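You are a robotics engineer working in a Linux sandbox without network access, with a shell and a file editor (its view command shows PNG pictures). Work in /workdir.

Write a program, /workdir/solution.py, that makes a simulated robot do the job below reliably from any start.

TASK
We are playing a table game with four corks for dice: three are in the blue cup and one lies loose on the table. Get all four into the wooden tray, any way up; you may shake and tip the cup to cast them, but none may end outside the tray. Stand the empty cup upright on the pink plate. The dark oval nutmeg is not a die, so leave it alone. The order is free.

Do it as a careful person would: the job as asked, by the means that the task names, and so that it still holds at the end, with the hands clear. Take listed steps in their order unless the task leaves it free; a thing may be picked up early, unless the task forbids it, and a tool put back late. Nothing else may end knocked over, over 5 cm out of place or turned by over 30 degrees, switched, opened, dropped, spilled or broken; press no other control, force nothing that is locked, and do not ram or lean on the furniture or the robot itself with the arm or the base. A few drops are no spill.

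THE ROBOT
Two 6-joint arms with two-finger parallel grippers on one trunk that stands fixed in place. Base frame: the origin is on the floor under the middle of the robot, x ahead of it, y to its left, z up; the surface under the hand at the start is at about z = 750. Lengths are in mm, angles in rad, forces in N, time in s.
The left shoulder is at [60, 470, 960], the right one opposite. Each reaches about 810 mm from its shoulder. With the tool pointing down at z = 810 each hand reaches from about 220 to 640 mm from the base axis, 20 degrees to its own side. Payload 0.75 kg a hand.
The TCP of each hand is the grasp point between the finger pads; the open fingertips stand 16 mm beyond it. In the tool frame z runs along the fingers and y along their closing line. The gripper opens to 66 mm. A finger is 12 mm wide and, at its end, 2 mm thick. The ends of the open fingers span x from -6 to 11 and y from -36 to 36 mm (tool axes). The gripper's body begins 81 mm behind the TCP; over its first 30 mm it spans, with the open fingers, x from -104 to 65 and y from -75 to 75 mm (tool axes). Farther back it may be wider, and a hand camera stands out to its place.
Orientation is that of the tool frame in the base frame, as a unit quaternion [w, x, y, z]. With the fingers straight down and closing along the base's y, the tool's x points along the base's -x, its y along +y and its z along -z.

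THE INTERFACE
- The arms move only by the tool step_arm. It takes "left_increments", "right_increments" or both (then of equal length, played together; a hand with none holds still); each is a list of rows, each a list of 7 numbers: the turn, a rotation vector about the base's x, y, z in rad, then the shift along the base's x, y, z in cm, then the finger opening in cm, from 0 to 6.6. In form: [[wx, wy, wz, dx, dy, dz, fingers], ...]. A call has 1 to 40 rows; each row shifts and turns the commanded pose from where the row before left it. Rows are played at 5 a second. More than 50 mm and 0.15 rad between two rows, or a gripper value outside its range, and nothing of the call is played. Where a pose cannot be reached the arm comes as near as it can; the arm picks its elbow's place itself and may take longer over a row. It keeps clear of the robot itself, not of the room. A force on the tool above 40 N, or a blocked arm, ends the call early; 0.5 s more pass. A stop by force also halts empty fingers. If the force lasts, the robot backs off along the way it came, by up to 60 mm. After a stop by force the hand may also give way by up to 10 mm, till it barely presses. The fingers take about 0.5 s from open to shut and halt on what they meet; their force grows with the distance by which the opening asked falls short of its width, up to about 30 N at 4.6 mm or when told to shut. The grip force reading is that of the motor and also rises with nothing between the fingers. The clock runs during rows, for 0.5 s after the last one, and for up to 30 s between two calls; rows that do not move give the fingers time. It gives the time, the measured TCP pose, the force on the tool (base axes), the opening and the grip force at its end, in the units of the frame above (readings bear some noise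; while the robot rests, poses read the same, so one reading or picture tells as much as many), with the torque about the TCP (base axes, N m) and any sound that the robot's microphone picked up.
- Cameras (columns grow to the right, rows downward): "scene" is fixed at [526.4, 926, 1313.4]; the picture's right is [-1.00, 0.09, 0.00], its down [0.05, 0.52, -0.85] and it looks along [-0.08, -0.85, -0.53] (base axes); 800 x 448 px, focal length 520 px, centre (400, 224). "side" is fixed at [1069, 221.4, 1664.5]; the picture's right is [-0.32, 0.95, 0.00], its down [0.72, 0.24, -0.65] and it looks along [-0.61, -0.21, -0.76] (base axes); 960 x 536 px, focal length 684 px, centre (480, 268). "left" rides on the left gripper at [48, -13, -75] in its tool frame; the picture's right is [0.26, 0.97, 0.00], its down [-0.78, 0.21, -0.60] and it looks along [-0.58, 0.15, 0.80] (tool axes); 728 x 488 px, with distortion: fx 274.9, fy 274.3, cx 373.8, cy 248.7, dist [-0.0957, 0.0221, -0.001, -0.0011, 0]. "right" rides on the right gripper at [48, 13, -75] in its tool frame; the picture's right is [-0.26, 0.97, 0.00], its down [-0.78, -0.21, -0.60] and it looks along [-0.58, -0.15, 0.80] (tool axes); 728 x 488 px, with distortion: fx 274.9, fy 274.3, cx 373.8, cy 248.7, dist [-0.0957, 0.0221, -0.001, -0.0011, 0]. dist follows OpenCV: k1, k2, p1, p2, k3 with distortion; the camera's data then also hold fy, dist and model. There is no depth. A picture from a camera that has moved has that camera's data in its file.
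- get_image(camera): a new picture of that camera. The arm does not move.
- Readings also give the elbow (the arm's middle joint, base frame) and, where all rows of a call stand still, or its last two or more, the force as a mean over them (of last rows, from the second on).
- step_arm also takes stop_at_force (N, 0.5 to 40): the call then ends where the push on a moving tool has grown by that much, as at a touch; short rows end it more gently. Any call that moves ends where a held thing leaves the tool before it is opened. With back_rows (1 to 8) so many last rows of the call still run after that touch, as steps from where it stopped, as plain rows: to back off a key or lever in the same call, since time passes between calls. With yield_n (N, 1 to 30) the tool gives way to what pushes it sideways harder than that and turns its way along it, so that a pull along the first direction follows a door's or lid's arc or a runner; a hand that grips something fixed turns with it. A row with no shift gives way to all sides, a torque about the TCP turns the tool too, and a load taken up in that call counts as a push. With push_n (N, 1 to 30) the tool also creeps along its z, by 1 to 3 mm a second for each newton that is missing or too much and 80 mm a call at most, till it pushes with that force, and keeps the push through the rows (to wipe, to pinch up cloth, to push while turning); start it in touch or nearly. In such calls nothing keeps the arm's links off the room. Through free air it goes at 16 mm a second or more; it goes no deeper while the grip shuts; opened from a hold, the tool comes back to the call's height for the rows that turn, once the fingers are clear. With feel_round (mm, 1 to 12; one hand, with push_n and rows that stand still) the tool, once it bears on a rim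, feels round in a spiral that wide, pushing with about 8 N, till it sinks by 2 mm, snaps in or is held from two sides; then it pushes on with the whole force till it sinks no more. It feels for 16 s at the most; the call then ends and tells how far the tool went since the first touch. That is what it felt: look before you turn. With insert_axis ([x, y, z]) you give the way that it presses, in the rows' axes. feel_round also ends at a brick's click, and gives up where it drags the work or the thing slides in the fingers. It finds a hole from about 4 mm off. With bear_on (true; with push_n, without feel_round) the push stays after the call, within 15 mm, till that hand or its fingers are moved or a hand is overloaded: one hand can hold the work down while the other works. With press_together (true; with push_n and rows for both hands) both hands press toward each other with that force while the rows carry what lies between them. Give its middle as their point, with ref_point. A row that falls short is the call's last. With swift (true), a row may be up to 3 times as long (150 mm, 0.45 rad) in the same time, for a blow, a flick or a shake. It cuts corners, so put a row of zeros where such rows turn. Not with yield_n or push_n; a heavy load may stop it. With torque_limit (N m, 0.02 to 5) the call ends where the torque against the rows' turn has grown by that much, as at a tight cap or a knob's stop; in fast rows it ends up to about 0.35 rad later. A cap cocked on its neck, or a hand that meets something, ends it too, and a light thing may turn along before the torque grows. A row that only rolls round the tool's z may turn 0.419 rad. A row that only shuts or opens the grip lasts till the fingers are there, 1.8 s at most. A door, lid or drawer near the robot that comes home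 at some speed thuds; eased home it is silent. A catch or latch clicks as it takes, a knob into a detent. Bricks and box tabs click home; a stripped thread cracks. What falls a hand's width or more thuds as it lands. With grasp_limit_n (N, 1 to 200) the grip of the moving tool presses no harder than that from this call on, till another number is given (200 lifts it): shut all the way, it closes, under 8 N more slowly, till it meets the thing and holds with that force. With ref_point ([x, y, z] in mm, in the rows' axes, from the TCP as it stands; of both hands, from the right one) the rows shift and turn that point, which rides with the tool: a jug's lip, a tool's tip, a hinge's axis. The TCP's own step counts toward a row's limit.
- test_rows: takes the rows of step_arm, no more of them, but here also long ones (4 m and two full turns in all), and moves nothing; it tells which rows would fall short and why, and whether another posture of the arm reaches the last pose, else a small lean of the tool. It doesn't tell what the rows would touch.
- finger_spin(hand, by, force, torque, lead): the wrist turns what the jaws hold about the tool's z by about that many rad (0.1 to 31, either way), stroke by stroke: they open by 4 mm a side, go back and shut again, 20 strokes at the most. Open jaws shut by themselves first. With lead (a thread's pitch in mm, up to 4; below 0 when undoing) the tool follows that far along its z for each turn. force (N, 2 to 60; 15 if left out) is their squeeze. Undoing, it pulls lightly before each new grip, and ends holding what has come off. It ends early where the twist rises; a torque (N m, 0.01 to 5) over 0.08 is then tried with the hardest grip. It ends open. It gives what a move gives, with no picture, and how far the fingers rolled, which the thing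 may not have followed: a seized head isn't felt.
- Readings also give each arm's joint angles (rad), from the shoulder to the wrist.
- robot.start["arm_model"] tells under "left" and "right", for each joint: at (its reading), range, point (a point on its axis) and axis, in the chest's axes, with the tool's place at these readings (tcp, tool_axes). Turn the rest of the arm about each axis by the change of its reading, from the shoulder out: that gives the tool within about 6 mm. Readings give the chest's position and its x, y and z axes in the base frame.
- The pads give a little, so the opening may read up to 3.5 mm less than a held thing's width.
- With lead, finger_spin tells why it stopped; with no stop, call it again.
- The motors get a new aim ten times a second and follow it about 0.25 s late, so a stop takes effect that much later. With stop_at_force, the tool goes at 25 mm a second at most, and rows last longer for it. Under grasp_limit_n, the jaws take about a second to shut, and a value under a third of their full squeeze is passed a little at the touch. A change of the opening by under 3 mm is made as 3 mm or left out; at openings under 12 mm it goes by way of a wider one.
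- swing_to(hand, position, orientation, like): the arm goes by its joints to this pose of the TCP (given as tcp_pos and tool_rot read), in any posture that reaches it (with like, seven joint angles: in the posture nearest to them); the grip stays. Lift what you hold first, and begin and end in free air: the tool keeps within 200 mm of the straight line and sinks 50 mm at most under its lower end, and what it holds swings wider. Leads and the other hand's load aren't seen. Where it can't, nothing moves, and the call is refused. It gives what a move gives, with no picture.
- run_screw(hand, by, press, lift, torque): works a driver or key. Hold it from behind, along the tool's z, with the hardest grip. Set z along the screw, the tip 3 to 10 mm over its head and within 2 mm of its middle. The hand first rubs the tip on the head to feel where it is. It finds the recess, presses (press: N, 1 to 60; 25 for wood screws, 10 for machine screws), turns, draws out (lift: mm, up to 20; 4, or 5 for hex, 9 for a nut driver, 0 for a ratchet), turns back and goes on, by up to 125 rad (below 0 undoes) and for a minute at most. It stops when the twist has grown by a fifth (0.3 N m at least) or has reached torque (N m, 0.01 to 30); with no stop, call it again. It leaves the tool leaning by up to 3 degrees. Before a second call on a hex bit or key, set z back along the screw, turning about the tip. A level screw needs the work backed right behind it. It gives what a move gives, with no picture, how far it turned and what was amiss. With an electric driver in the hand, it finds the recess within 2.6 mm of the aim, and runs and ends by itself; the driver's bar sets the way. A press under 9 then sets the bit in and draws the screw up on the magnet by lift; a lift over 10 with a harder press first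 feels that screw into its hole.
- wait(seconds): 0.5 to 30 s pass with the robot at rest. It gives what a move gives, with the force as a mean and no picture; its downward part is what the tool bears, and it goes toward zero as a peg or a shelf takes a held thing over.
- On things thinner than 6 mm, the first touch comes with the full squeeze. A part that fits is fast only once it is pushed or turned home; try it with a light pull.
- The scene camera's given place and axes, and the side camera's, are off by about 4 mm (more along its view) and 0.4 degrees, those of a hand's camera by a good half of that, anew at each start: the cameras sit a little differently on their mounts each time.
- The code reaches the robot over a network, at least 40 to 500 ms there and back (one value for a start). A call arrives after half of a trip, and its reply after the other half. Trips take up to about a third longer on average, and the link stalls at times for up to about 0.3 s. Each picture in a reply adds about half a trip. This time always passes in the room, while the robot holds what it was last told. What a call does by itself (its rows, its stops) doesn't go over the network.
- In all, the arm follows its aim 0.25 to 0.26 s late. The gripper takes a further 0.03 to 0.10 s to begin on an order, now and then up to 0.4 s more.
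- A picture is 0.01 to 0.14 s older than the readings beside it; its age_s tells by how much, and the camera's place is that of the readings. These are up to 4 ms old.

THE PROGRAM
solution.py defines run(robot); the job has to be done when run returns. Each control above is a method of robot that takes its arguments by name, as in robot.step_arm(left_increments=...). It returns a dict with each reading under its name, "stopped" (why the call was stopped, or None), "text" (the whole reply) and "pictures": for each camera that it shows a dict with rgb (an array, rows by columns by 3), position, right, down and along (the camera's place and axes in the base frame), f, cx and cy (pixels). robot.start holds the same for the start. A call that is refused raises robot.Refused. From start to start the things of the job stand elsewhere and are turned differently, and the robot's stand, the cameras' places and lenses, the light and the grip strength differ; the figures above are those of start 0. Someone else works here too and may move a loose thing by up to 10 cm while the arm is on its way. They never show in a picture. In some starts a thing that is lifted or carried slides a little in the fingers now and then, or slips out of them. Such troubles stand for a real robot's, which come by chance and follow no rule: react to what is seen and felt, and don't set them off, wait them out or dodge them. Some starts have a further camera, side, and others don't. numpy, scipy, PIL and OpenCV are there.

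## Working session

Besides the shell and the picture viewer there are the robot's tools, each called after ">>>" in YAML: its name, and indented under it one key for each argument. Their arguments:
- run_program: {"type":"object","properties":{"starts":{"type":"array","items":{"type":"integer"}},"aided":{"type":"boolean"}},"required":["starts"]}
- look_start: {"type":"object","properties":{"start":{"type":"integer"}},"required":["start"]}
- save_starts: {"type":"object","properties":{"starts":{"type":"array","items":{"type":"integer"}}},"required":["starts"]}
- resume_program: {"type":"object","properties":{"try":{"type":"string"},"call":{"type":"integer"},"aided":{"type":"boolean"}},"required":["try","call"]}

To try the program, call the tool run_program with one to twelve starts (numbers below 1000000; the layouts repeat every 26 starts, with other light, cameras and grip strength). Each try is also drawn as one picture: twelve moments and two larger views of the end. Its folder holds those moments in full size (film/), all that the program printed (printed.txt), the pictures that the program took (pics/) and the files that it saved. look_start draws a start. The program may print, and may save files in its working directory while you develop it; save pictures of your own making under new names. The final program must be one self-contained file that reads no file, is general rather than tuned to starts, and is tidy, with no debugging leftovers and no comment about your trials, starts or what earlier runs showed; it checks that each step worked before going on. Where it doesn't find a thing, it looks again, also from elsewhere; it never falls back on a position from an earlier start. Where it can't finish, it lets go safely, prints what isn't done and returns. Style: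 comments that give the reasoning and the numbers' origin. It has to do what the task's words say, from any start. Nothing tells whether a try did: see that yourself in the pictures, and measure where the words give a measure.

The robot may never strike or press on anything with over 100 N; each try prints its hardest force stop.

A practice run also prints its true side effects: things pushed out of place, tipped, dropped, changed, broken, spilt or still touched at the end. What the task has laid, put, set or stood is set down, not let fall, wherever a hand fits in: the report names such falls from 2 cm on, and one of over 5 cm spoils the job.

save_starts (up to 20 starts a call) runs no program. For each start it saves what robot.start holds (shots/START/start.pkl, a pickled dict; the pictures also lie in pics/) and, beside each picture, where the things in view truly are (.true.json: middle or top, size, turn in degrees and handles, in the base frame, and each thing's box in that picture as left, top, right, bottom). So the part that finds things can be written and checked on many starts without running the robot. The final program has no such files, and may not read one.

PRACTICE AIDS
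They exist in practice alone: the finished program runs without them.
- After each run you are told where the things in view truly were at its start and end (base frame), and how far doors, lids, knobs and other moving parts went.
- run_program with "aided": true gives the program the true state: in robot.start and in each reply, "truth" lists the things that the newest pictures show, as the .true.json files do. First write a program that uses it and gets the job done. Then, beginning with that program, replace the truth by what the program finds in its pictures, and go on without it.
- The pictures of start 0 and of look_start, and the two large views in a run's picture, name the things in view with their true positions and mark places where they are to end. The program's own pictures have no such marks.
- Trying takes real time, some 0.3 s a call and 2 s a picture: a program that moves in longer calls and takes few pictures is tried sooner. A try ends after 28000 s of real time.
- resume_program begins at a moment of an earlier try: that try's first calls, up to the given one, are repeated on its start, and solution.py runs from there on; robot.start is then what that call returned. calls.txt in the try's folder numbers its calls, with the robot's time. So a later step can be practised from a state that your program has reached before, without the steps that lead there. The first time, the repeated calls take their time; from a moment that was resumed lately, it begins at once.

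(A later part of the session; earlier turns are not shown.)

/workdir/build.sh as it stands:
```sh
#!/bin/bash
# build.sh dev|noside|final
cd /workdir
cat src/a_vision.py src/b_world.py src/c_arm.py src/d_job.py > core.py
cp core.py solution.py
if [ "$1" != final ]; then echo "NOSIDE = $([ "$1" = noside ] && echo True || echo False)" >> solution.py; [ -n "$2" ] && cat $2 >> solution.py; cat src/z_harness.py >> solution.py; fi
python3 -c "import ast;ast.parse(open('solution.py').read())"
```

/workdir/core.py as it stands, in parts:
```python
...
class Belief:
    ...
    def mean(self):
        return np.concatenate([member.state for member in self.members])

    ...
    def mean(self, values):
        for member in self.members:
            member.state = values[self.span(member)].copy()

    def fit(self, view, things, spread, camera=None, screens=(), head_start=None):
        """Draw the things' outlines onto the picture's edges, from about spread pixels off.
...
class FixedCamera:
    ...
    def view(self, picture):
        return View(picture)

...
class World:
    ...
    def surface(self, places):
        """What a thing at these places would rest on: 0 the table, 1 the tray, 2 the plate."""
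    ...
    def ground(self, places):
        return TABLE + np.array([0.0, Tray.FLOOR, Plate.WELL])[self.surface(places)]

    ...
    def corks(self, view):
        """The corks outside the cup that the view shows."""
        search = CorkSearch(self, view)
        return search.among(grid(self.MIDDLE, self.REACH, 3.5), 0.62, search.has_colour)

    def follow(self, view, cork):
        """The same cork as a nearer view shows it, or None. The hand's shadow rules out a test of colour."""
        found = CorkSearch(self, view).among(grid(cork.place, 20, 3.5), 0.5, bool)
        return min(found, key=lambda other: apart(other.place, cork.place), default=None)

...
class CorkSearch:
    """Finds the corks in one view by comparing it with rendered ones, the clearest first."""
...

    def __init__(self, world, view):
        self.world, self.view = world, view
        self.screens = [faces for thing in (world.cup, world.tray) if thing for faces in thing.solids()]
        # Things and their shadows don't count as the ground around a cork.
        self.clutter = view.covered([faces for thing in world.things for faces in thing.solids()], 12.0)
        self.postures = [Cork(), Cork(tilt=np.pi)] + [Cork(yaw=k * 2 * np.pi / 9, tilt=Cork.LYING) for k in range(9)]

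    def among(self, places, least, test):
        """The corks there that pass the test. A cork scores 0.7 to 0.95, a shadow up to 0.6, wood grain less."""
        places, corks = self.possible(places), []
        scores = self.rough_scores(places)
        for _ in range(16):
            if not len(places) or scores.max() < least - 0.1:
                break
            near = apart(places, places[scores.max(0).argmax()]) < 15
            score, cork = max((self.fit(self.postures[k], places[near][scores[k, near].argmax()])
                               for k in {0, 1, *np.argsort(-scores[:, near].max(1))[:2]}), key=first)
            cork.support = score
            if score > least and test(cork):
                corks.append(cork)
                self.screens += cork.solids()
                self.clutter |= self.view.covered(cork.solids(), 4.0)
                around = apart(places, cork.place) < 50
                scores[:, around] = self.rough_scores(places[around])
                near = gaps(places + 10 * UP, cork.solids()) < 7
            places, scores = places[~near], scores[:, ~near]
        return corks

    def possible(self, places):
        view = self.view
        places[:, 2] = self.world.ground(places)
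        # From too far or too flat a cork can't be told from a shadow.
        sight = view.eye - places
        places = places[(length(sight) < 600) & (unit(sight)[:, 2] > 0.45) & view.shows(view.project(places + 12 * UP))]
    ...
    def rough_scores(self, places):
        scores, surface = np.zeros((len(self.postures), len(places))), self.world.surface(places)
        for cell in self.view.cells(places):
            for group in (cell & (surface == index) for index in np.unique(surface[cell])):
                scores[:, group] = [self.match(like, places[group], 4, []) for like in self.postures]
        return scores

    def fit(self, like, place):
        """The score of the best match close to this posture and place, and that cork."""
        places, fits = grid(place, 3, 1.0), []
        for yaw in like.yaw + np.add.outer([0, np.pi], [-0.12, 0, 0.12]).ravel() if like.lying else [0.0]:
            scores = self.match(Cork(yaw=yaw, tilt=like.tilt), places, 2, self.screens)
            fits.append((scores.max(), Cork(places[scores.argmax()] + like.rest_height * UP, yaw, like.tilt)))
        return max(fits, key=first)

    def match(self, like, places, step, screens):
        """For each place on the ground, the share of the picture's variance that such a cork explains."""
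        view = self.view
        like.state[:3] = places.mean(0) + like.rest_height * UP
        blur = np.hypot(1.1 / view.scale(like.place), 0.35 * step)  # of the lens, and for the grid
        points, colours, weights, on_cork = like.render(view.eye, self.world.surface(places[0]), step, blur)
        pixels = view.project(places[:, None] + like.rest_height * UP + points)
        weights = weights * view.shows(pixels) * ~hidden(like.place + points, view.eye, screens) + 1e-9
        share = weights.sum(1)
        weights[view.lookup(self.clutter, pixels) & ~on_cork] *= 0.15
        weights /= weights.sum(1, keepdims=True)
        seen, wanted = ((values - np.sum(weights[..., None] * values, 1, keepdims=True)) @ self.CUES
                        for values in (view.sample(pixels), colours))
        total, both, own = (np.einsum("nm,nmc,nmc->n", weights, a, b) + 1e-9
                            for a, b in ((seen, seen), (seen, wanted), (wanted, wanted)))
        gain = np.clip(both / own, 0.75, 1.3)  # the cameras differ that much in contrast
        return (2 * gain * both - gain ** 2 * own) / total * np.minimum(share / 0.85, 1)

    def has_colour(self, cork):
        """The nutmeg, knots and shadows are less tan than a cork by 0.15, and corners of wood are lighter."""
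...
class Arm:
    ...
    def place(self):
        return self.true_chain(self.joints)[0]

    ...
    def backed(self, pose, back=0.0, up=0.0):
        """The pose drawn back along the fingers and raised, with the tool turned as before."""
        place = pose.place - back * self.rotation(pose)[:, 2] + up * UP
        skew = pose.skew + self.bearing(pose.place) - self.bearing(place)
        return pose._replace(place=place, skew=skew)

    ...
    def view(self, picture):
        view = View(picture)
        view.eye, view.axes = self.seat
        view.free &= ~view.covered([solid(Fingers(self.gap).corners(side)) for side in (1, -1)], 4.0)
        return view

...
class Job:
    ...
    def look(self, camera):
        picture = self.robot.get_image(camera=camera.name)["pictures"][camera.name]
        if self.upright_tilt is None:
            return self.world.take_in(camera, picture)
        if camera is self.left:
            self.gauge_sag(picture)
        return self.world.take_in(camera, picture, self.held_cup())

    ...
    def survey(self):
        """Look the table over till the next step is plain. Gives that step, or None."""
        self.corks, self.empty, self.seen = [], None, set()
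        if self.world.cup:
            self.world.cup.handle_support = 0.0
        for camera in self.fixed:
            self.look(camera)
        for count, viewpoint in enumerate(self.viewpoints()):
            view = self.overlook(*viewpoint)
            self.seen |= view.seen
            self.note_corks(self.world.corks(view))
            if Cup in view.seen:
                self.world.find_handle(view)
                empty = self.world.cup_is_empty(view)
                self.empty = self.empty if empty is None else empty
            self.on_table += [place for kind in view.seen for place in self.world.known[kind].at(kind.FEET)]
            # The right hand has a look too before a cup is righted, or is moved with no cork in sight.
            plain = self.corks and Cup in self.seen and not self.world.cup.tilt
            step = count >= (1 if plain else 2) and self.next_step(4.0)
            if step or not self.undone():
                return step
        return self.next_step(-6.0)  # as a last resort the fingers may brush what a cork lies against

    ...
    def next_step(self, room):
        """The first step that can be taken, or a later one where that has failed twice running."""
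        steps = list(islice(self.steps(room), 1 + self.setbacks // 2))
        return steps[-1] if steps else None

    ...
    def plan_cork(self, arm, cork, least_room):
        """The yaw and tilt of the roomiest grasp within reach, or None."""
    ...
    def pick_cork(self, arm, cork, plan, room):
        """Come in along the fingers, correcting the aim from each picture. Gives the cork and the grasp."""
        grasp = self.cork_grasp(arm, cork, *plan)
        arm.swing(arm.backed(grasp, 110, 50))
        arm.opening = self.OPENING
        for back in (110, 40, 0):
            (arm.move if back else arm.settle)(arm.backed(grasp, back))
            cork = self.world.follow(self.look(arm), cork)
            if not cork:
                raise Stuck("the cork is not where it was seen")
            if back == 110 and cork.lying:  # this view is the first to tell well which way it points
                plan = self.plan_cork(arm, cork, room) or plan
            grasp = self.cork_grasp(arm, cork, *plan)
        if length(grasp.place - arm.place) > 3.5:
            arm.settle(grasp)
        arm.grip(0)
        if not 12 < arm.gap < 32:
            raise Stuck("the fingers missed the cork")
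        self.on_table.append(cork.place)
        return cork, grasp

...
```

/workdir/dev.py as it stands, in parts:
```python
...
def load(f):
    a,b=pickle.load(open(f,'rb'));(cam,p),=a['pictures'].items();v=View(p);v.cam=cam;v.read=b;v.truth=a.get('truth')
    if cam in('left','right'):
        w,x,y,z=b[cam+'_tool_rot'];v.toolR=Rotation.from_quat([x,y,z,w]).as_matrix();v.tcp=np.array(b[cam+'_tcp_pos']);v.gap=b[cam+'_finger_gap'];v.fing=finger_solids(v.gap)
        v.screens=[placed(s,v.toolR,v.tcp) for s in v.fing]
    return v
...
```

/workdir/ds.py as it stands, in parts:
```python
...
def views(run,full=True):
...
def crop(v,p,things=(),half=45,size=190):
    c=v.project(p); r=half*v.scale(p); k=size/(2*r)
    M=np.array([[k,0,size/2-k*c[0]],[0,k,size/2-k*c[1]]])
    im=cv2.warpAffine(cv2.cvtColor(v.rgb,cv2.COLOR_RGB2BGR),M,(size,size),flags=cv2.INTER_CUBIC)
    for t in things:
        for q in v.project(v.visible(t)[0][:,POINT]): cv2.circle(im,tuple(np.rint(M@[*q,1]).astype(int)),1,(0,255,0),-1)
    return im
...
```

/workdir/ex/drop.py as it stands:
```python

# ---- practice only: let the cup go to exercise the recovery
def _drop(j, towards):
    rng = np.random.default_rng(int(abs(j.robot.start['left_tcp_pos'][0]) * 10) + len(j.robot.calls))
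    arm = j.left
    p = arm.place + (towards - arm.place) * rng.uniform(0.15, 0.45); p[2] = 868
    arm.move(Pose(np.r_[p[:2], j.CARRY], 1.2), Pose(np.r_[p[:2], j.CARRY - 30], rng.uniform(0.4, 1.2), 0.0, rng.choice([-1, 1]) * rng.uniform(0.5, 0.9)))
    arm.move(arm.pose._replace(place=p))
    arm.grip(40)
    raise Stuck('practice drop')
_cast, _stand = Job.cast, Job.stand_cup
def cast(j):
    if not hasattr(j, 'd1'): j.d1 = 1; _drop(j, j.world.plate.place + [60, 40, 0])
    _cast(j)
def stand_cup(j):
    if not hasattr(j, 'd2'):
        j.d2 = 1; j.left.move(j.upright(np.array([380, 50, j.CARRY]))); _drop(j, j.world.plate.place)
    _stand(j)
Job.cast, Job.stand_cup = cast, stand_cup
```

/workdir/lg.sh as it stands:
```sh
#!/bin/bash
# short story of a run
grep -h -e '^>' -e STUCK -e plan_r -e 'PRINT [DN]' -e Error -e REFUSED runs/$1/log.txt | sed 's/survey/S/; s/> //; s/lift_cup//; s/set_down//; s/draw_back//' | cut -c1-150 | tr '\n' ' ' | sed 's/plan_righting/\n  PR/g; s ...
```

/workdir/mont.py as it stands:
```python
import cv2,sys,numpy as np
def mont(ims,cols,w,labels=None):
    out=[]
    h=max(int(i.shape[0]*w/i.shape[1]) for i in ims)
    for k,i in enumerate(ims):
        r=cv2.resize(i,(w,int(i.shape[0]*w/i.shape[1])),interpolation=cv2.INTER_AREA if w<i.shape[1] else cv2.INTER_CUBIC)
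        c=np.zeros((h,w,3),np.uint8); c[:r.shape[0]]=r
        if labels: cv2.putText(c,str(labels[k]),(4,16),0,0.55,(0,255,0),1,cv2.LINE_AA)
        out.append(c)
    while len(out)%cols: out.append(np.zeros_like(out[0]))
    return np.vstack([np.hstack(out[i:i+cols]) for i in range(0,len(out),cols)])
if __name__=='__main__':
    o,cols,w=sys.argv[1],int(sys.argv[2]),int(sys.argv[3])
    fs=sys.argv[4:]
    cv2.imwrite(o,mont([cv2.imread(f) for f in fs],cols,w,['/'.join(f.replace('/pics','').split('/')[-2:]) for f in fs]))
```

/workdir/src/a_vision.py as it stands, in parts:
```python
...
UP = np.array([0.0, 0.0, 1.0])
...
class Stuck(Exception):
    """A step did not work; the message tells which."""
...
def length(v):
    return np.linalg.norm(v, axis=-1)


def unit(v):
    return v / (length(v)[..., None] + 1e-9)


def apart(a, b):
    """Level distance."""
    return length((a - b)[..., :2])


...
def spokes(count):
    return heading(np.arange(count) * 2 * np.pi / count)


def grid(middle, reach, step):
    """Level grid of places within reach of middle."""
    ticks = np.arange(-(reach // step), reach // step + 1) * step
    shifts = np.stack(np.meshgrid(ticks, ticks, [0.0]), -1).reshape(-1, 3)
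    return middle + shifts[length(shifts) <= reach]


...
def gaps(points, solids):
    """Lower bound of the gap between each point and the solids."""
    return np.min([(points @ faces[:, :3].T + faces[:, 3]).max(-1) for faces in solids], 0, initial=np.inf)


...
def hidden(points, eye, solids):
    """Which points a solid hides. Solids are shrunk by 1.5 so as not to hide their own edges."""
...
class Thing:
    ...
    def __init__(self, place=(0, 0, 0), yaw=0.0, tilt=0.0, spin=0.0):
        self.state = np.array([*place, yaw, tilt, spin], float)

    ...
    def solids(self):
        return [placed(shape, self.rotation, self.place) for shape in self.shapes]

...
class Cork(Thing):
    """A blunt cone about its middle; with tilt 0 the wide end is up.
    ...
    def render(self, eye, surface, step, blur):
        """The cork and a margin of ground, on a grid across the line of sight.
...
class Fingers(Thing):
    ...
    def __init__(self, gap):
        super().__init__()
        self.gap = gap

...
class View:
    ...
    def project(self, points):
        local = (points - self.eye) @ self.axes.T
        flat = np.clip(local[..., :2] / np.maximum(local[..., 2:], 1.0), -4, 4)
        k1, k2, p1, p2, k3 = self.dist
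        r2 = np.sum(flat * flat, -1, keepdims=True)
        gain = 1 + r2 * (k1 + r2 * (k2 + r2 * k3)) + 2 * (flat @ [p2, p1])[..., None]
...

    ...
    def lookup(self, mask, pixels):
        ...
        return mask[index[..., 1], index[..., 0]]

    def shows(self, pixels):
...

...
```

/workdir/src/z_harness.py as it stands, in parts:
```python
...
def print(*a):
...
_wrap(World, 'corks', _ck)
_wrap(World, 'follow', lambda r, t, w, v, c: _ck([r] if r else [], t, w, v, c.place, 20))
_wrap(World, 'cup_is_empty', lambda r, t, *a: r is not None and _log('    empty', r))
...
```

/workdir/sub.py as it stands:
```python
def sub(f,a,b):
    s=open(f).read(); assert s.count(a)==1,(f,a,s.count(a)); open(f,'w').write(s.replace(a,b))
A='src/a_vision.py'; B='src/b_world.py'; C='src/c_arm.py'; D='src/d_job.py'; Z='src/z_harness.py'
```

```bash
cd /workdir && for s in 6 8 9; do echo == $s; ./lg.sh 018_start$s | cut -c1-700; done; tail -32 runs/018_start8/log.txt | cut -c1-260
```

```text
== 6
      1 S pick_cork lay_cork S pick_cup cast < STUCK cast practice drop S pick_cork lay_cork S 
      1  PR 1.3s right grip [-37. -15. 59.] [ 0.2 0.1 -1. ] [ 1. -0.5 -0.7] shift_cup pick_cup S pick_cup cast stand_cup < STUCK stand_cup practice drop S 
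      1  PR 1.0s left grip [-15. 37. 59.] [-0.6 -0.4 -0.7] [ 0.9 -1.1 -1.2] shift_cup pick_cup S 
      1  PR 1.7s right grip [15. 37. 59.] [-0.1 -0.2 -1. ] [ 0.2 0.2 -1.6] shift_cup pick_cup S PRINT Done. 

== 8
      1 S pick_cork < STUCK pick_cork the fingers missed the cork S pick_cork lay_cork S pick_cup cast < STUCK cast practice drop S 
      1  PR 0.8s None 
      1  PR 0.4s left grip [ 7. 3. -2.] [-0.9 -0.4 0.2] [0.4 1. 3.1] shift_cup pick_cup S 
      1  PR 0.9s right grip [-15. 37. 59.] [-0.6 -0.4 -0.7] [ 0.7 1.5 -0.1] shift_cup pick_cup S pick_cup cast stand_cup < STUCK stand_cup practice drop S 
      1  PR 1.1s right grip [ 0. 40. 59.] [ 0.7 -0.1 -0.7] [1. 1.4 1.2] shift_cup pick_cup S pick_cork < STUCK pick_cork the cork is not where it was seen S pick_cork < STUCK pick_cork the cork is not where it was seen S pick_cork < STUCK pick_cork the cork is not where it was seen S pick_cork < STUCK pick_cork the cork is not where it was seen S PRINT Done. 

== 9
      1 S pick_cork lay_cork S pick_cup cast < STUCK cast practice drop S 
      1  PR 1.0s left grip [ 0. 40. 59.] [-0.4 -0.2 -0.9] [ 0.9 -1.3 -1.5] shift_cup pick_cup S pick_cup < STUCK stopped in row 10 (left hand): the held thing left the tool; the commanded pose is now the measured one S 
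      1  PR 0.9s right grip [-29. 29. 59.] [-0.4 -0.6 -0.7] [0.6 1.4 2.5] shift_cup pick_cup < STUCK pick_cup the cup is not where it was seen < STUCK shift_cup the cup is not where it was seen S 
      1  PR 0.9s right grip [-29. 29. 59.] [-0.4 -0.6 -0.7] [0.6 1.5 2.6] 
      1  PR 0.2s left grip [ 6. 4. -2.] [-0.9 -0.5 0.2] [0.5 0.8 3.1] shift_cup pick_cup < STUCK pick_cup the cup is not where it was seen < STUCK shift_cup the cup is not where it was seen S 
      1  PR 1.1s right grip [15. 37. 59.] [ 0.6 -0.4 -0.7] [1.1 0.9 1. ] 
      1  PR 0.0s None shift_cup pick_cup S pick_cup cast stand_cup < STUCK stand_cup practice drop S 
      1  PR 1.0s left grip [ -0. -40. 59.] [-0.7 0.1 -0.7] [ 0.5 -1. -3. ] shift_cup pick_cup < STUCK pick_cup the cup is not where it was seen < STUCK shift_cup the cup is not where it was seen S 
      1  PR 0.9s left grip [-15. -37. 59.] [-0.6 0.4 -0.7] [ 0.6 -0.6 -2.4] 
      1  PR 0.1s right grip [ 7. -0. -2.] [-1. 0. 0.2] [0.5 0.1 3.1] shift_cup pick_cup < STUCK pick_cup the cup is not where it was seen < STUCK shift_cup the cup is not where it was seen S 
      1  PR 0.9s left grip [ -0. -40. 59.] [-0.7 0.1 -0.7] [ 0.5 -1. 0.1] 
      1  PR 0.1s right grip [ 8. -0. 4.] [-1. 0. 0.2] [0.5 0.1 0. ] shift_cup pick_cup < STUCK pick_cup the cup is not where it was seen < STUCK shift_cup the cup is not where it was seen S 
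      1  PR 1.2s left grip [15. 37. 59.] [-0.1 -0.2 -1. ] [ 0.8 -0.9 0. ] 
      1  PR 0.0s None shift_cup pick_cup S pick_cup stand_cup S pick_cork < STUCK pick_cork stopped in row 8 (left hand): the force on the tool passed its limit at 40 N (the readings are from after the stop); the commanded p S 
      1  PR 1.6s right grip [15. 37. 59.] [-0.1 -0.2 -1. ] [ 0.2 -0.6 -1.6] shift_cup pick_cup S pick_cup stand_cup PRINT Not done: only 3 of the 4 corks are seen in the tray; a cork lies outside the tray; the cup is not seen upright on the plate 

    corks 2.5s
  367 swing l t627.7 [ 334  477 1070] q [  0 -16 105  -2  92   3] F [ -5  -1 -10] gap 65.5  
> pick_cork
  368 swing r t629.6 [531 -85 921] q [ 35  38  64  17  55 -38] F [-18 -12  -2] gap 66.1  
  369 step_ r t631.0 [535 -82 877] q [ 35  41  67  19  47 -41] F [2 1 5] gap 44.0  
    look141 right 0.2s Plate[ 498.8 -179.3  749.6]1[0 0] s1.00/0.27 Cup[ 500.5 -167.7  755.4]161 s0.88/0.17 Tray[690.7 187.  749.5]33 s0.84/0.36 H0.82
    corks 0.1s
< STUCK pick_cork the cork is not where it was seen
PRINT Trying again: the cork is not where it was seen
> draw_back
  371 step_ r t634.3 [ 519 -110  969] q [ 33  32  65  17  61 -38] F [-2  0 -8] gap 44.0  
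> survey
    look142 scene 0.2s Plate[ 499.3 -179.3  749.6]1[0 0] s0.92/0.77 Cup[ 501.1 -167.6  755.4]161 s0.71/1.00 Tray[690.7 187.2 749.7]33 s0.87/1.00 
  373 swing r t636.3 [ 346 -465 1074] q [ -1 -15 104   2  89  -1] F [12  0  5] gap 44.0  
  374 swing l t637.9 [ 512  275 1031] q [24  8 90 -2 54  3] F [-14   7  -5] gap 65.5  
    look143 left 0.2s Plate[ 499.5 -178.8  749.6]1[0 0] s0.87/0.42 Cup[ 501.1 -167.4  755.4]161 s0.87/0.50 Tray[690.8 187.1 749.7]33 s0.90/0.72 
    corks 2.5s [542. 190. 773.] 0 0 s0.93; [662.5 186.5 773. ] 180 0 s0.68;
  376 swing l t642.4 [421 -42 998] q [55 38 48 -2 65  3] F [-18  25  -9] gap 65.5  
    look144 left 0.2s Plate[ 499.6 -179.3  749.6]1[0 0] s0.83/0.83 Cup[ 501.2 -167.3  755.4]161 s0.89/1.00 Tray[691.  187.2 749.7]33 s0.98/0.38 
    corks 1.6s
  378 swing l t646.3 [ 339  478 1074] q [  0 -15 103  -3  92   3] F [12 -1  5] gap 65.5  
  379 swing r t647.8 [ 440 -207  992] q [34  9 94  2 58 -1] F [-12  -9  -3] gap 44.0  
  380 step_ r t649.0 [ 441 -205  993] q [34  9 94  2 57 -1] F [-9 -6 -1] gap 66.1  
    look145 right 0.2s Plate[ 499.5 -179.5  749.7]1[0 0] s0.87/0.88 Cup[ 501.2 -167.4  755.3]160 s0.86/1.00 Tray[691.  187.2 749.7]33 s0.82/0.40 H0.57
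    corks 1.3s
    empty True
  382 swing r t652.0 [313 101 995] q [66 32 64  2 48 -1] F [ -8 -19  -3] gap 66.1  
    look146 right 0.1s Plate?[ 499.6 -179.5  749.7]1[0 0] s0.00/0.00 Cup?[ 501.3 -167.4  755.4]160 s0.00/0.00 Tray[690.8 187.2 749.6]33 s0.85/0.54 H0.76
    corks 2.2s [541. 189. 773.] 0 0 s0.93; [692.5 177.5 768.9] 85 -167 s0.76; [661.5 184.5 773. ] 180 0 s0.76; [673.5 169.  773. ] 0 0 s0.67;
> draw_back
  384 swing r t656.5 [ 345 -465 1075] q [  0 -16 104   2  89  -1] F [12  0  5] gap 66.1  
PRINT Done.
```

```bash
cd /workdir && cat > t21.py <<'EOF'
# crops at a place: run:idx:x:y
from ds import *
ims=[];lab=[];C={}
for spec in sys.argv[1:]:
    run,idxs,x,y=spec.split(':')
    if run not in C: C[run]={v.idx:(w,v) for w,v in views(glob.glob('runs/'+run)[0],False)}
    for i in idxs.split(','):
        w,v=C[run][int(i)]
        ims.append(crop(v,np.array([float(x),float(y),765]),[w.cup] if w.cup else [],70,230)); lab.append(run[4:]+' '+i+v.cam[0])
cv2.imwrite('v/m.jpg',mont(ims,5,230,lab))
EOF
grep -e look -e '   corks' -e STUCK runs/018_start8/log.txt | sed 's/Plate.*//; s/Tray.*//' | tr -d '\n' | sed 's/ *look/\nL/g' | sed -n '118,146p' | cut -c1-200; grep -n -B14 'fingers missed' runs/018_start8/log.txt | head -16 | cut -c1-200
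OMP_NUM_THREADS=1 python3 t21.py 018_start8:139,140,141,144,145:548:-45 018_start8:143,146:675:178
```

```text
L116 left 0.2s     corks 1.5s
L117 left 0.2s     corks 1.6s
L118 left 0.2s     corks 2.5s [542.5 190.  773. ] 0 0 s0.94; [680. 170. 773.] 180 0 s0.78; [679.5 189.  768.9] 85 -167 s0.81;
L119 left 0.2s     corks 2.3s
L120 right 0.1s     corks 0.1s< STUCK pick_cork the cork is not where it was seen
L121 scene 0.2s
L122 left 0.2s     corks 2.3s [542.5 191.  773. ] 0 0 s0.93; [663.5 187.5 773. ] 180 0 s0.70;
L123 left 0.2s     corks 1.5s
L124 right 0.2s     corks 1.1s
L125 right 0.1s     corks 2.0s [543.5 192.5 773. ] 0 0 s0.93; [697.  177.5 768.9] 85 -167 s0.75; [663.5 186.5 773. ] 180 0 s0.70;
L126 right 0.3s     corks 1.6s [585. -77. 764.] 180 0 s0.72;
L127 right 0.2s     corks 1.7s [543. 190. 773.] 0 0 s0.93;
L128 right 0.2s     corks 1.0s
L129 right 0.1s     corks 0.9s [661.5 180.5 773. ] 0 0 s0.74; [676.5 166.5 773. ] 0 0 s0.78;
L130 right 0.1s     corks 1.0s [543. 189. 773.] 0 0 s0.87;
L131 right 0.2s     corks 1.0s
L132 right 0.2s     corks 0.8s
L133 left 0.1s     corks 1.9s [683. 169. 773.] 0 0 s0.74;
L134 left 0.1s     corks 1.9s
L135 left 0.1s     corks 2.2s [542. 191. 773.] 0 0 s0.94;
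L136 left 0.1s     corks 2.2s [661.5 185.5 773. ] 180 0 s0.77;
L137 left 0.2s     corks 1.7s [544.5 -43.5 759.9] 85 -113 s0.66;
L138 left 0.2s     corks 1.8s
L139 left 0.2s     corks 2.7s [542. 190. 773.] 0 0 s0.94; [680. 170. 773.] 180 0 s0.78; [679.5 189.  768.9] 85 -167 s0.80;
L140 left 0.2s     corks 2.5s
L141 right 0.2s     corks 0.1s< STUCK pick_cork the cork is not where it was seen
L142 scene 0.2s
L143 left 0.2s     corks 2.5s [542. 190. 773.] 0 0 s0.93; [662.5 186.5 773. ] 180 0 s0.68;
L144 left 0.2s     corks 1.6s
15-    look3 left 0.2s Tray[694.5 193.7 749.2]34[0 0] s0.99/0.19 Plate[ 506.6 -173.9  749.5]0 s0.91/0.40 Cup[435.4   0.3 749.4]137 s0.89/0.50 H0.79
16-    corks 0.3s [284.  -33.5 764. ] 0 0 s0.95;
17-  10 step_ l t17.9 [275 -20 808] q [67 33 96 -3 24  4] F [-6 14  4] gap 44.0  
18-      TRUE cork 272 -97 764 0 44;
19-    look4 left 0.1s Tray?[694.6 193.8 749.1]34[0 0] s0.00/0.00 Plate[ 506.7 -173.8  749.6]0[0 0] s0.90/0.38 Cup[435.6   0.4 749.4]136 s0.56/0.21 H0.79
20-    corks 0.2s [270.  -16.5 759.9] 85 -47 s0.58;
21-  12 step_ l t20.1 [266 -19 773] q [68 37 98 -4 18  6] F [ 3 -5  6] gap 44.0  
22-    settled [ 0.5  0.2 -1. ] at [269.  -14.2 770.8] [0.45, 0.01, 0.0]
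23-    look5 left 0.1s Tray?[694.6 193.8 749.2]34[0 0] s0.00/0.00 Plate[ 506.7 -173.8  749.5]0[0 0] s0.94/0.38 Cup?[435.6   0.3 749.4]136 s0.00/0.00 H0.79
24-    corks 0.3s [261.5  -8.  759.9] 85 40 s0.74;
25-  14 step_ l t21.8 [258 -10 772] q [ 68  36 101  -4  17   6] F [  7 -16  -8] gap 44.0  
26-  15 step_ l t22.8 [257 -10 772] q [ 68  36 101  -4  17   6] F [-1 -2 -9] gap 44.0  
27-    settled [-0.5  0.2 -1.2] at [260.5  -5.7 770.8] [0.45, 0.02, 0.0]
28-  16 step_ l t24.0 [258 -10 772] q [ 68  36 101  -5  17   6] F [ 3 -3 -9] gap 0.0  
29:< STUCK pick_cork the fingers missed the cork
30:PRINT Trying again: the fingers missed the cork
```

View /workdir/v/m.jpg

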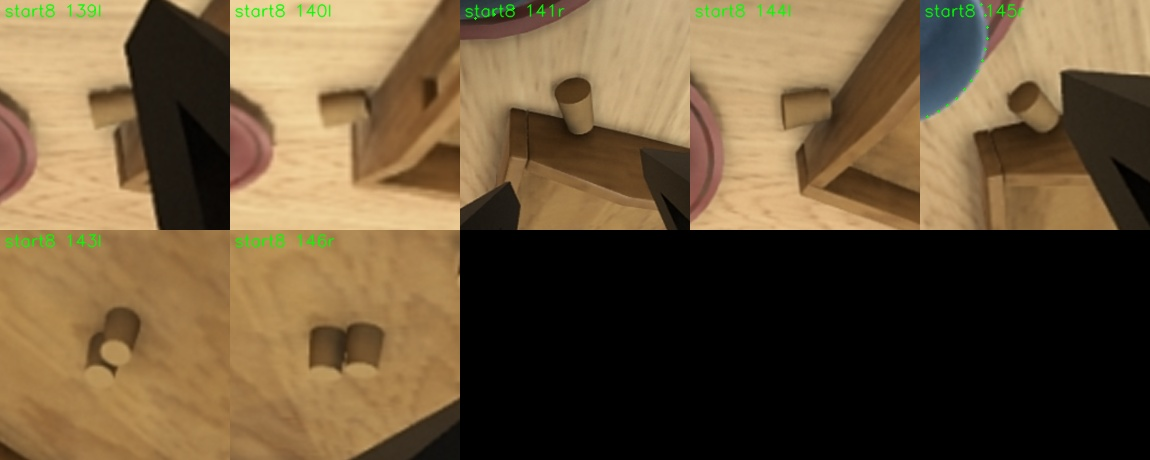

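```bash
cd /workdir && cat t7.py; cat mont.py; du -sh runs; df -h . | tail -1; grep -n -B22 -A3 'passed its limit' runs/018_start9/log.txt | cut -c1-210 | head -26
```

```text
from ds import *
import time,multiprocessing as mp
def one(run):
    out=[]
    for w,v in views(run):
        if v.args: continue
        t=time.time(); cs=w.corks(v,*v.args); t=time.time()-t
        tk=[x for x in v.truth if x[0]=='cork' and x[1][2]<780 and not any(y[0]=='teacup' and apart(x[1],y[1])<45 for y in v.truth)]
        sol=[s for x in w.things for s in x.solids()]
        for x in tk:
            m=[c for c in cs if apart(c.place,x[1])<9]
            e=v.eye-x[1]
            vis=v.shows(v.project(x[1]+16*spokes(8)@v.axes)).all() and length(e)<560 and unit(e)[2]>0.5 and not hidden(x[1][None]-6*UP,v.eye,sol)[0] and (not v.args or apart(x[1],v.args[0])<15)
            if vis: out.append(('T',int(w.surface(x[1])),20<x[2]<160,m[0].support if m else 0,run[5:]+':%d'%v.idx,crop(v,x[1],half=35,size=120),t, m and m[0].lying==(20<x[2]<160),m[0].feat if m else None))
        for c in cs:
            if all(apart(c.place,x[1])>=9 for x in tk):
                nr=min([apart(c.place,x[1]) for x in tk]+[99])<30
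                out.append(('N' if nr else 'F',int(w.surface(c.place)),c.lying,c.support,run[5:]+':%d'%v.idx,crop(v,c.place,half=35,size=120),t,0,c.feat))
    return out
if __name__=='__main__':
    O=sum(mp.Pool(2).map(one,sorted(sum([glob.glob(g) for g in sys.argv[1:]],[]))),[])
    np.set_printoptions(precision=2)
    for k in sorted({o[:3] for o in O}):
        a=[o[3] for o in O if o[:3]==k]
        print(k[0],k[1],'lying' if k[2] else 'stand',len(a),np.percentile(a,[2,10,25,50,75]) if k[0]=='T' else np.sort(a)[::-1][[min(i,len(a)-1) for i in(0,1,2,5,10,20)]], 'posture ok %.2f'%np.mean([bool(o[7]) for o in O if o[:3]==k]) if k[0]=='T' else '')
    for k in sorted({o[:3] for o in O}):
        a=[o[8] for o in sorted(O,key=lambda o:-o[3]) if o[:3]==k and o[8] is not None]; a=a if k[0]=='T' else a[:15]
        if a: print(k[0],k[1],int(k[2]),*np.percentile(a,[1,10,50,90,99],axis=0).T)
    print('time',np.percentile([o[6] for o in O],[50,95]))
    F=sorted([o for o in O if o[0]!='T'],key=lambda o:-o[3])[:20]; T=sorted([o for o in O if o[0]=='T' and o[1]==0],key=lambda o:o[3])[:10]+sorted([o for o in O if o[0]=='T' and o[1]],key=lambda o:o[3])[:10]
    cv2.imwrite('v/m.jpg',mont([o[5] for o in F+T],10,120,['%s%d%s %d'%(o[0],o[1],'L' if o[2] else 'S',o[3]*100) for o in F+T]))
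    pickle.dump([o[:5] for o in F+T],open('/tmp/ft.pkl','wb'))
import cv2,sys,numpy as np
def mont(ims,cols,w,labels=None):
    out=[]
    h=max(int(i.shape[0]*w/i.shape[1]) for i in ims)
    for k,i in enumerate(ims):
        r=cv2.resize(i,(w,int(i.shape[0]*w/i.shape[1])),interpolation=cv2.INTER_AREA if w<i.shape[1] else cv2.INTER_CUBIC)
        c=np.zeros((h,w,3),np.uint8); c[:r.shape[0]]=r
        if labels: cv2.putText(c,str(labels[k]),(4,16),0,0.55,(0,255,0),1,cv2.LINE_AA)
        out.append(c)
    while len(out)%cols: out.append(np.zeros_like(out[0]))
    return np.vstack([np.hstack(out[i:i+cols]) for i in range(0,len(out),cols)])
if __name__=='__main__':
    o,cols,w=sys.argv[1],int(sys.argv[2]),int(sys.argv[3])
    fs=sys.argv[4:]
    cv2.imwrite(o,mont([cv2.imread(f) for f in fs],cols,w,['/'.join(f.replace('/pics','').split('/')[-2:]) for f in fs]))
5.7G	runs
/dev/vda        252G  7.4G   74G  10% /
546-    corks 2.4s [598.5 241.5 768.9] 85 67 s0.92;
547-  319 swing l t646.8 [371 -61 986] q [60 32 62  0 54  1] F [-11  20  -3] gap 66.0  
548-    look116 left 0.2s Tray[659.4 201.9 749.8]45[0 0] s0.97/0.21 Plate[ 444.1 -133.   750.1]1[0 0] s0.95/0.58 Cup[ 444.3 -132.   755.8]122 s0.87/1.00 H0.93
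549-    corks 1.8s
550-  321 swing l t651.2 [357 -38 966] q [60 39 50  0 76  1] F [-16  26  -7] gap 66.0  
551-    look117 left 0.2s Tray[659.1 202.1 749.7]45[0 0] s0.97/0.30 Plate[ 444.1 -133.   750.1]1[0 0] s0.86/0.81 Cup[ 444.1 -132.1  755.7]122 s0.87/1.00 H0.93
552-    corks 2.1s
553-  323 swing l t656.3 [287  81 956] q [60 12 96  0 59  1] F [ 11 -16   2] gap 66.0  
554-    look118 left 0.2s Tray[659.1 202.3 749.8]45[0 0] s0.99/0.23 Plate[ 444.  -133.1  750.1]1[0 0] s0.94/0.81 Cup[ 444.2 -132.2  755.7]122 s0.86/1.00 H0.93
555-    corks 2.6s [508.5 159.5 773. ] 0 0 s0.93; [598.5 240.5 768.9] 85 73 s0.90; [656.5 157.5 773. ] 180 0 s0.86;
556-  325 swing l t661.5 [217 202 965] q [ 60 -15 125   0  55   1] F [  8 -11   2] gap 66.0  
557-    look119 left 0.2s Tray[659.3 202.3 749.8]45[0 0] s0.88/0.40 Plate[ 443.9 -132.8  750.1]1[0 0] s0.95/0.83 Cup[ 444.3 -132.4  755.7]122 s0.85/1.00 H0.93
558-    corks 2.8s [598.  242.5 768.9] 85 73 s0.90; [507.5  19.5 759.9] 85 127 s0.75;
559-> pick_cork
560-  327 swing l t667.3 [455  68 911] q [45 30 79  0 48  1] F [-14  12   0] gap 66.0  
561-  328 step_ l t668.9 [460  64 868] q [45 34 81  0 41  0] F [-1 -1  6] gap 44.0  
562-    look120 left 0.1s Tray[659.2 201.6 749.8]45[0 0] s0.65/0.18 Plate[ 444.  -133.2  750.1]1[0 0] s0.89/0.50 Cup?[ 444.3 -132.7  755.7]122 s0.00/0.00 H0.93
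563-    corks 0.2s [495.5  25.5 764. ] 0 0 s0.71;
564-  330 step_ l t671.7 [488  36 829] q [45 43 72 -1 37  1] F [-16  18  19] gap 44.0  
565-      TRUE cork 517 150 773 0 -4; cork 603 236 769 86 -9; cork 665 154 773 180 9; wood 665 199 781 0 47;
566-    look121 left 0.1s Tray[659.2 201.4 749.8]45[0 0] s0.44/0.15 Plate[ 444.  -133.   750.1]1[0 0] s0.74/0.25 Cup?[ 444.3 -132.7  755.7]122 s0.00/0.00 H0.93
567-    corks 0.3s [495.5  26.5 764. ] 0 0 s0.70;
568:  332 step_ l t675.0 [505  20 829] q [45 47 67 -1 37  1] F [ 8 -7 -1] gap 43.9 stopped in row 8 (left hand): the force on the tool passed its limit at 40 N (the readings are from after the stop); the comman
569-      TRUE cork 523 142 773 0 -3; cork 606 230 769 86 -9; cork 671 149 773 180 11; wood 670 194 781 0 48;
570:< STUCK pick_cork stopped in row 8 (left hand): the force on the tool passed its limit at 40 N (the readings are from after the stop); the commanded pose is now the measured one
571:PRINT Trying again: stopped in row 8 (left hand): the force on the tool passed its limit at 40 N (the readings are from after the stop); the commanded pose is now the measured one
```

```bash
cd /workdir && python3 - <<'EOF'
from sub import *
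sub(B,"""    def follow(self, view, cork):""","""    def follow(self, view, cork, reach):""")
sub(B,"among(grid(cork.place, 20, 3.5), 0.5, bool)","among(grid(cork.place, reach, 3.5), 0.5, bool)")
sub(D,"""        for back in (110, 40, 0):
            (arm.move if back else arm.settle)(arm.backed(grasp, back))
            cork = self.world.follow(self.look(arm), cork)
            if not cork:
                raise Stuck("the cork is not where it was seen")
            if back == 110 and cork.lying:  # this view is the first to tell well which way it points
                plan = self.plan_cork(arm, cork, room) or plan
            grasp""","""        for back, reach in ((110, 20), (40, 8), (0, 8)):
            (arm.move if back else arm.settle)(arm.backed(grasp, back))
            before, cork = cork, self.world.follow(self.look(arm), cork, reach)
            if not cork:
                raise Stuck("the cork is not where it was seen")
            if back == 110 and (cork.lying or apart(cork.place, before.place) > 4):  # the first close view
                plan = self.plan_cork(arm, cork, room - 2)
                if not plan:
                    raise Stuck("the hand can't get at the cork")
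            grasp""")
sub(D,"return self.next_step(-6.0)  # as","return self.next_step(-1.0)  # as")
sub(B,"        weights[view.lookup(self.clutter, pixels) & ~on_cork] *= 0.15","        weights[view.lookup(self.clutter, pixels) & ~on_cork] *= self.CLUTTER")
sub(B,"    def __init__(self, world, view):\n","    CLUTTER = 0.15\n\n    def __init__(self, world, view):\n")
sub(Z,"lambda r, t, w, v, c: _ck","lambda r, t, w, v, c, k: _ck")
EOF
./build.sh noside ex/drop.py
cat > t22.py <<'EOF'
# scores of true corks near things, by clutter weight
from ds import *
import multiprocessing as mp
def one(run):
    out=[];n={}
    for w,v in views(run):
        if v.args or not w.tray: continue
        sol=[s for x in w.things for s in x.solids()]
        for x in v.truth:
            if x[0]!='cork' or x[1][2]>780 or any(y[0]=='teacup' and apart(x[1],y[1])<45 for y in v.truth): continue
            e=v.eye-x[1]
            if gaps(x[1],sol)>24 or not(v.shows(v.project(x[1]+16*spokes(8)@v.axes)).all() and length(e)<560 and unit(e)[2]>0.5 and not hidden(x[1][None]-6*UP,v.eye,sol)[0]): continue
            key=(*(x[1]//30),*(v.eye//40))
            if key in n: continue
            n[key]=1
            s=CorkSearch(w,v); r=[]
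            for cw in (0.15,0.04,0.01):
                s.CLUTTER=cw
                P=grid(x[1],10,2); P[:,2]=w.ground(x[1]); sc=s.rough_scores(P)
                ks=range(2,11) if 20<x[2]<160 else (0,1); k=max(ks,key=lambda k:sc[k].max())
                f,c=s.fit(s.postures[k],P[sc[k].argmax()]); r.append(f)
            ok=s.has_colour(c)
            out.append((r,ok,crop(v,c.place,half=35,size=120),getattr(c,'feat',0),len(s.possible(c.place[None]))))
    return out
if __name__=='__main__':
    O=sum(mp.Pool(2).map(one,sorted(sum([glob.glob(g) for g in sys.argv[1:]],[]))),[])
    np.set_printoptions(precision=2)
    print(len(O)); print(np.percentile([o[0] for o in O],[10,25,50,75,90],axis=0).T, np.mean([o[1] for o in O]),np.mean([o[4] for o in O]))
    print(np.percentile([o[3] for o in O],[5,25,50,75,95],axis=0).T)
    O=sorted(O,key=lambda o:o[0][0])[::max(1,len(O)//40)][:40]
    cv2.imwrite('v/m.jpg',mont([o[2] for o in O],10,120,['%d %d %s%s'%(o[0][0]*100,o[0][2]*100,'' if o[1] else 'C','' if o[4] else 'P') for o in O]))
EOF
OMP_NUM_THREADS=1 timeout 570 python3 t22.py 'runs/01[245678]*'
```

```text
83
[[0.27 0.46 0.61 0.75 0.85]
 [0.3  0.54 0.71 0.79 0.85]
 [0.31 0.58 0.75 0.81 0.86]] 0.8313253012048193 0.9397590361445783
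[[-0.13 -0.03 -0.    0.06  0.15]
 [-0.13 -0.05 -0.02 -0.    0.05]
 [-0.01  0.    0.02  0.03  0.05]]
```

View /workdir/v/m.jpg

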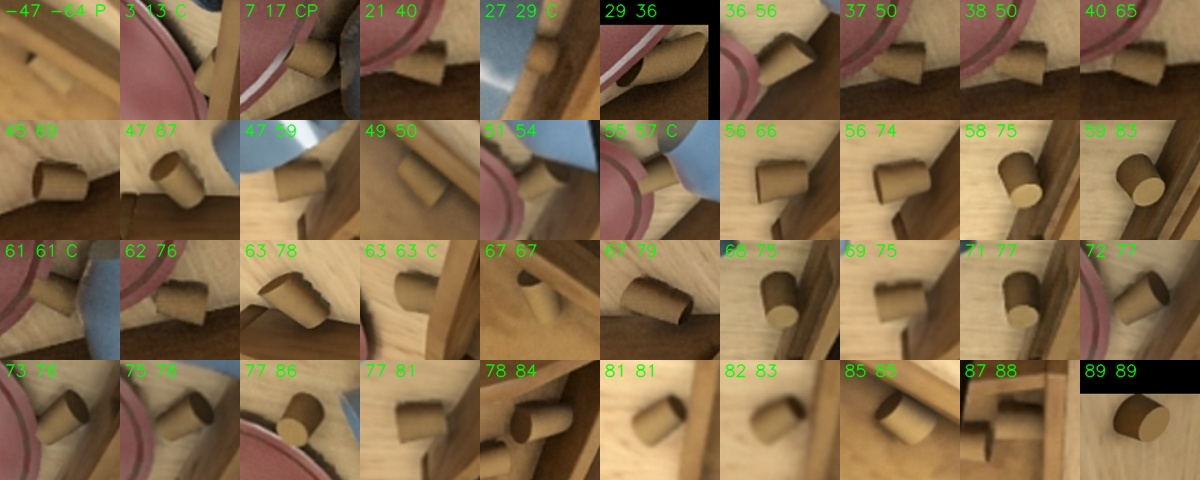

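```bash
cd /workdir && cat > t23.py <<'EOF'
# all finds with a low clutter weight, with features for telling false from true
from ds import *
import multiprocessing as mp,os
CorkSearch.CLUTTER=0.02
def one(run):
    out=[];n={}
    for w,v in views(run):
        if v.args or not w.tray: continue
        tk=[x for x in v.truth if x[0]=='cork']
        key=(*(v.eye//40),*((w.cup.place//30) if w.cup else ()))
        if key in n: continue
        n[key]=1
        for c in w.corks(v):
            s=CorkSearch(w,v); g=c.place-c.rest_height*UP; like=Cork(yaw=c.yaw,tilt=c.tilt)
            across=unit(np.cross(c.place-v.eye,UP))
            rings=[s.match(like,g+r*spokes(24),2,[]).max() for r in (8,12,16)]
            s.CLUTTER=0.15; old=s.match(like,g[None],2,s.screens)[0]
            d=min([apart(c.place,x[1]) for x in tk]+[99])
            out.append(('T' if d<9 else 'N' if d<30 else 'F',int(w.surface(c.place)),c.lying,c.support,old,*rings,crop(v,c.place,half=35,size=120),run[5:]+':%d'%v.idx))
    return out
if __name__=='__main__':
    O=sum(mp.Pool(2).map(one,sorted(sum([glob.glob(g) for g in sys.argv[1:]],[])),1),[])
    pickle.dump(O,open('/tmp/o23.pkl','wb'))
EOF
OMP_NUM_THREADS=1 python3 t23.py 'runs/01[478]*'; echo ok
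```

```text
ok
```

```bash
cd /workdir && cat > t24.py <<'EOF'
from ds import *
O=pickle.load(open('/tmp/o23.pkl','rb')); np.set_printoptions(precision=2)
for k in sorted({o[:2] for o in O}):
    for new in (0,1):
        a=np.array([o[3:8] for o in O if o[:2]==k and (o[4]<0.62)==new])
        if len(a): print(k,'new' if new else 'old',len(a),*np.percentile(a[:,[0,2,3,4]],[10,50,90],axis=0).T)
F=sorted([o for o in O if o[0]=='F'],key=lambda o:-o[3])[:30]+sorted([o for o in O if o[0]=='N'],key=lambda o:-o[3])[:10]
cv2.imwrite('v/m.jpg',mont([o[8] for o in F],10,120,['%s%d%s %d %d'%(o[0],o[1],'L' if o[2] else 'S',o[3]*100,o[6]*100) for o in F]))
EOF
python3 t24.py
```

```text
('F', 0) old 2 [0.92 0.93 0.94] [0.31 0.38 0.45] [-0.13  0.05  0.23] [-0.72 -0.3   0.11]
('F', 1) old 29 [0.68 0.88 0.94] [0.44 0.56 0.66] [0.1  0.38 0.51] [-0.54  0.24  0.48]
('F', 1) new 3 [0.65 0.76 0.81] [0.35 0.5  0.68] [0.27 0.37 0.66] [0.21 0.41 0.65]
('N', 0) old 2 [0.77 0.78 0.79] [0.67 0.72 0.76] [0.39 0.43 0.48] [0.1  0.24 0.38]
('N', 1) old 23 [0.73 0.8  0.89] [0.53 0.61 0.65] [0.4  0.49 0.62] [0.01 0.41 0.66]
('T', 0) old 52 [0.77 0.89 0.94] [0.1  0.34 0.55] [-0.16  0.1   0.44] [-0.49 -0.07  0.39]
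('T', 0) new 10 [0.66 0.7  0.76] [-0.37 -0.03  0.12] [-0.51 -0.17  0.02] [-0.56 -0.29  0.02]
('T', 1) old 306 [0.8  0.92 0.95] [0.37 0.57 0.67] [0.1  0.33 0.51] [-0.49 -0.02  0.41]
('T', 1) new 8 [0.76 0.83 0.86] [0.16 0.46 0.56] [-0.3   0.47  0.62] [-0.53  0.53  0.69]
```

View /workdir/v/m.jpg

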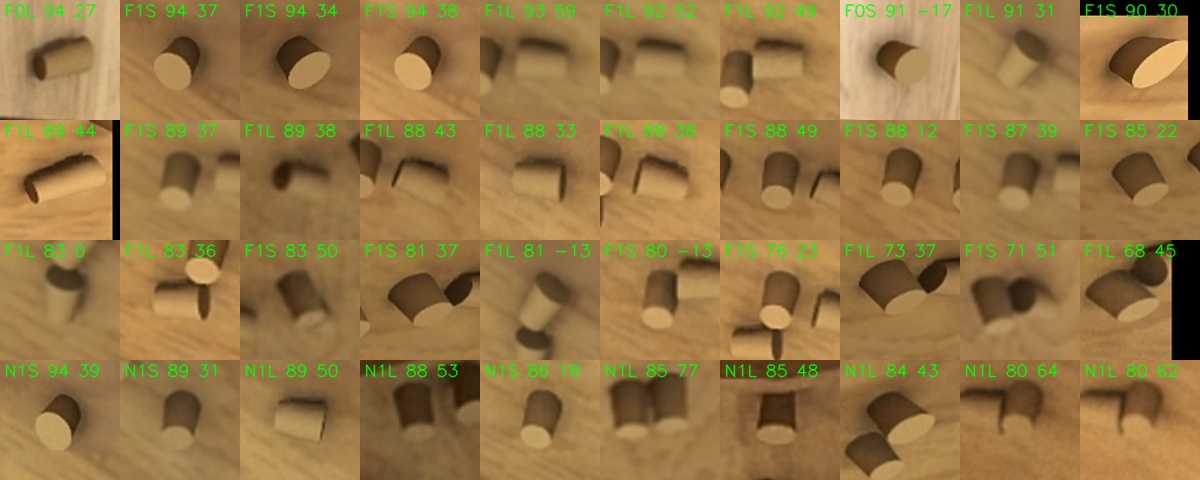

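```bash
cd /workdir && python3 - <<'EOF'
from sub import *
sub(B,"*= self.CLUTTER","*= 0.02")
sub(B,"    CLUTTER = 0.15\n\n","")
sub(B,"""            places, scores = places[~near], scores[:, ~near]
        return corks
""","""            places, scores = places[~near], scores[:, ~near]
        # A match that later finds turn out to hide was made up of parts of those.
        return [cork for index, cork in enumerate(corks) if self.hidden_share(cork, corks[index + 1:]) < 0.5]

    def hidden_share(self, cork, others):
        points, _, _, on_cork = cork.render(self.view.eye, 0, 2, 0.5)
        return hidden(cork.place + points[on_cork], self.view.eye, [other.solids()[0] for other in others]).mean()
""")
EOF
./build.sh noside ex/drop.py; OMP_NUM_THREADS=1 python3 - <<'EOF'
from ds import *
g=CorkSearch.hidden_share
def f(s,c,o):
    r=g(s,c,o); print('  ',c.place,c.lying,'%.2f hid %.2f'%(c.support,r)); return r
CorkSearch.hidden_share=f
for w,v in views('runs/018_start8'):
    if v.idx in (125,126,139,143,144,145,146): print(v.idx); w.corks(v)
EOF
grep -B3 'STUCK pick_cup the cup is not' runs/018_start9/log.txt | cut -c1-230 | sed 's/Tray.*Plate[^ ]* *[^T]*//'; OMP_NUM_THREADS=1 python3 t21.py 018_start8:126:585:-77
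```

```text
125
   [543.5 192.5 773. ] False 0.93 hid 0.00
   [697.  177.5 768.9] True 0.75 hid 0.01
   [664.5 187.5 773. ] False 0.76 hid 0.00
126
   [585. -77. 764.] False 0.75 hid 0.00
   [496.5  44.  764. ] False 0.63 hid 0.00
139
   [542. 190. 773.] False 0.94 hid 0.00
   [680. 170. 773.] False 0.78 hid 0.04
   [662.5 185.5 773. ] False 0.85 hid 0.00
143
   [542. 190. 773.] False 0.93 hid 0.00
   [662.5 186.5 773. ] False 0.68 hid 0.00
144
145
146
   [541. 189. 773.] False 0.93 hid 0.00
   [692.5 177.5 768.9] True 0.76 hid 0.06
   [676.5 191.5 768.9] True 0.79 hid 0.00
  103 swing r t201.2 [430 -57 906] q [37 49 50 34 88 46] F [-24 -18  -2] gap 66.0  
  104 step_ r t202.6 [435 -54 866] q [36 51 52 34 83 43] F [6 6 5] gap 28.0  
    look36 right 0.8s TippedCup[417.8 -21.8 781.5]122[  84 -179] s0.62/0.82 
< STUCK pick_cup the cup is not where it was seen
--
  118 swing l t235.4 [303  37 906] q [  70   25   88  -27   59 -105] F [-6 17  0] gap 66.0  
  119 step_ l t236.9 [303  31 868] q [  70   29   91  -29   52 -102] F [ 2 -4  7] gap 66.0  
    look41 left 1.3s TippedCup[353.5  26.7 769. ]342[  61 -179] s0.84/0.86 
< STUCK pick_cup the cup is not where it was seen
--
  191 swing l t390.0 [425 102 919] q [36 30 77 26 68 95] F [-15  13   0] gap 66.0  
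  192 step_ l t391.4 [430  96 880] q [36 34 79 28 61 92] F [ 4 -1  6] gap 28.0  
    look66 left 0.8s TippedCup?[428.6 -12.2 781.2]59[  71 -179] s0.22/0.95 
< STUCK pick_cup the cup is not where it was seen
--
  211 step_ r t431.6 [426 -13 790] q [ 50  43  82  11  28 165] F [-7 -7 -1] gap 65.8  
    settled [-0.7 -0.3 -1.5] at [426.9 -15.5 787.1] [0.48, 0.14, 3.14]
    look73 right 0.3s TippedCup?[429.2 -11.7 780.8]59[  72 -179] s0.21/0.66 
< STUCK pick_cup the cup is not where it was seen
--
  223 swing r t459.6 [402 -48 895] q [ 49  26  90  10  38 -15] F [13 17 -1] gap 65.8  
  224 step_ r t461.1 [407 -47 872] q [ 49  28  93  11  31 -16] F [3 4 6] gap 65.8  
    look78 right 0.8s TippedCup[436.1  -6.  766.2]65[  48 -179] s0.87/1.00 
< STUCK pick_cup the cup is not where it was seen
```

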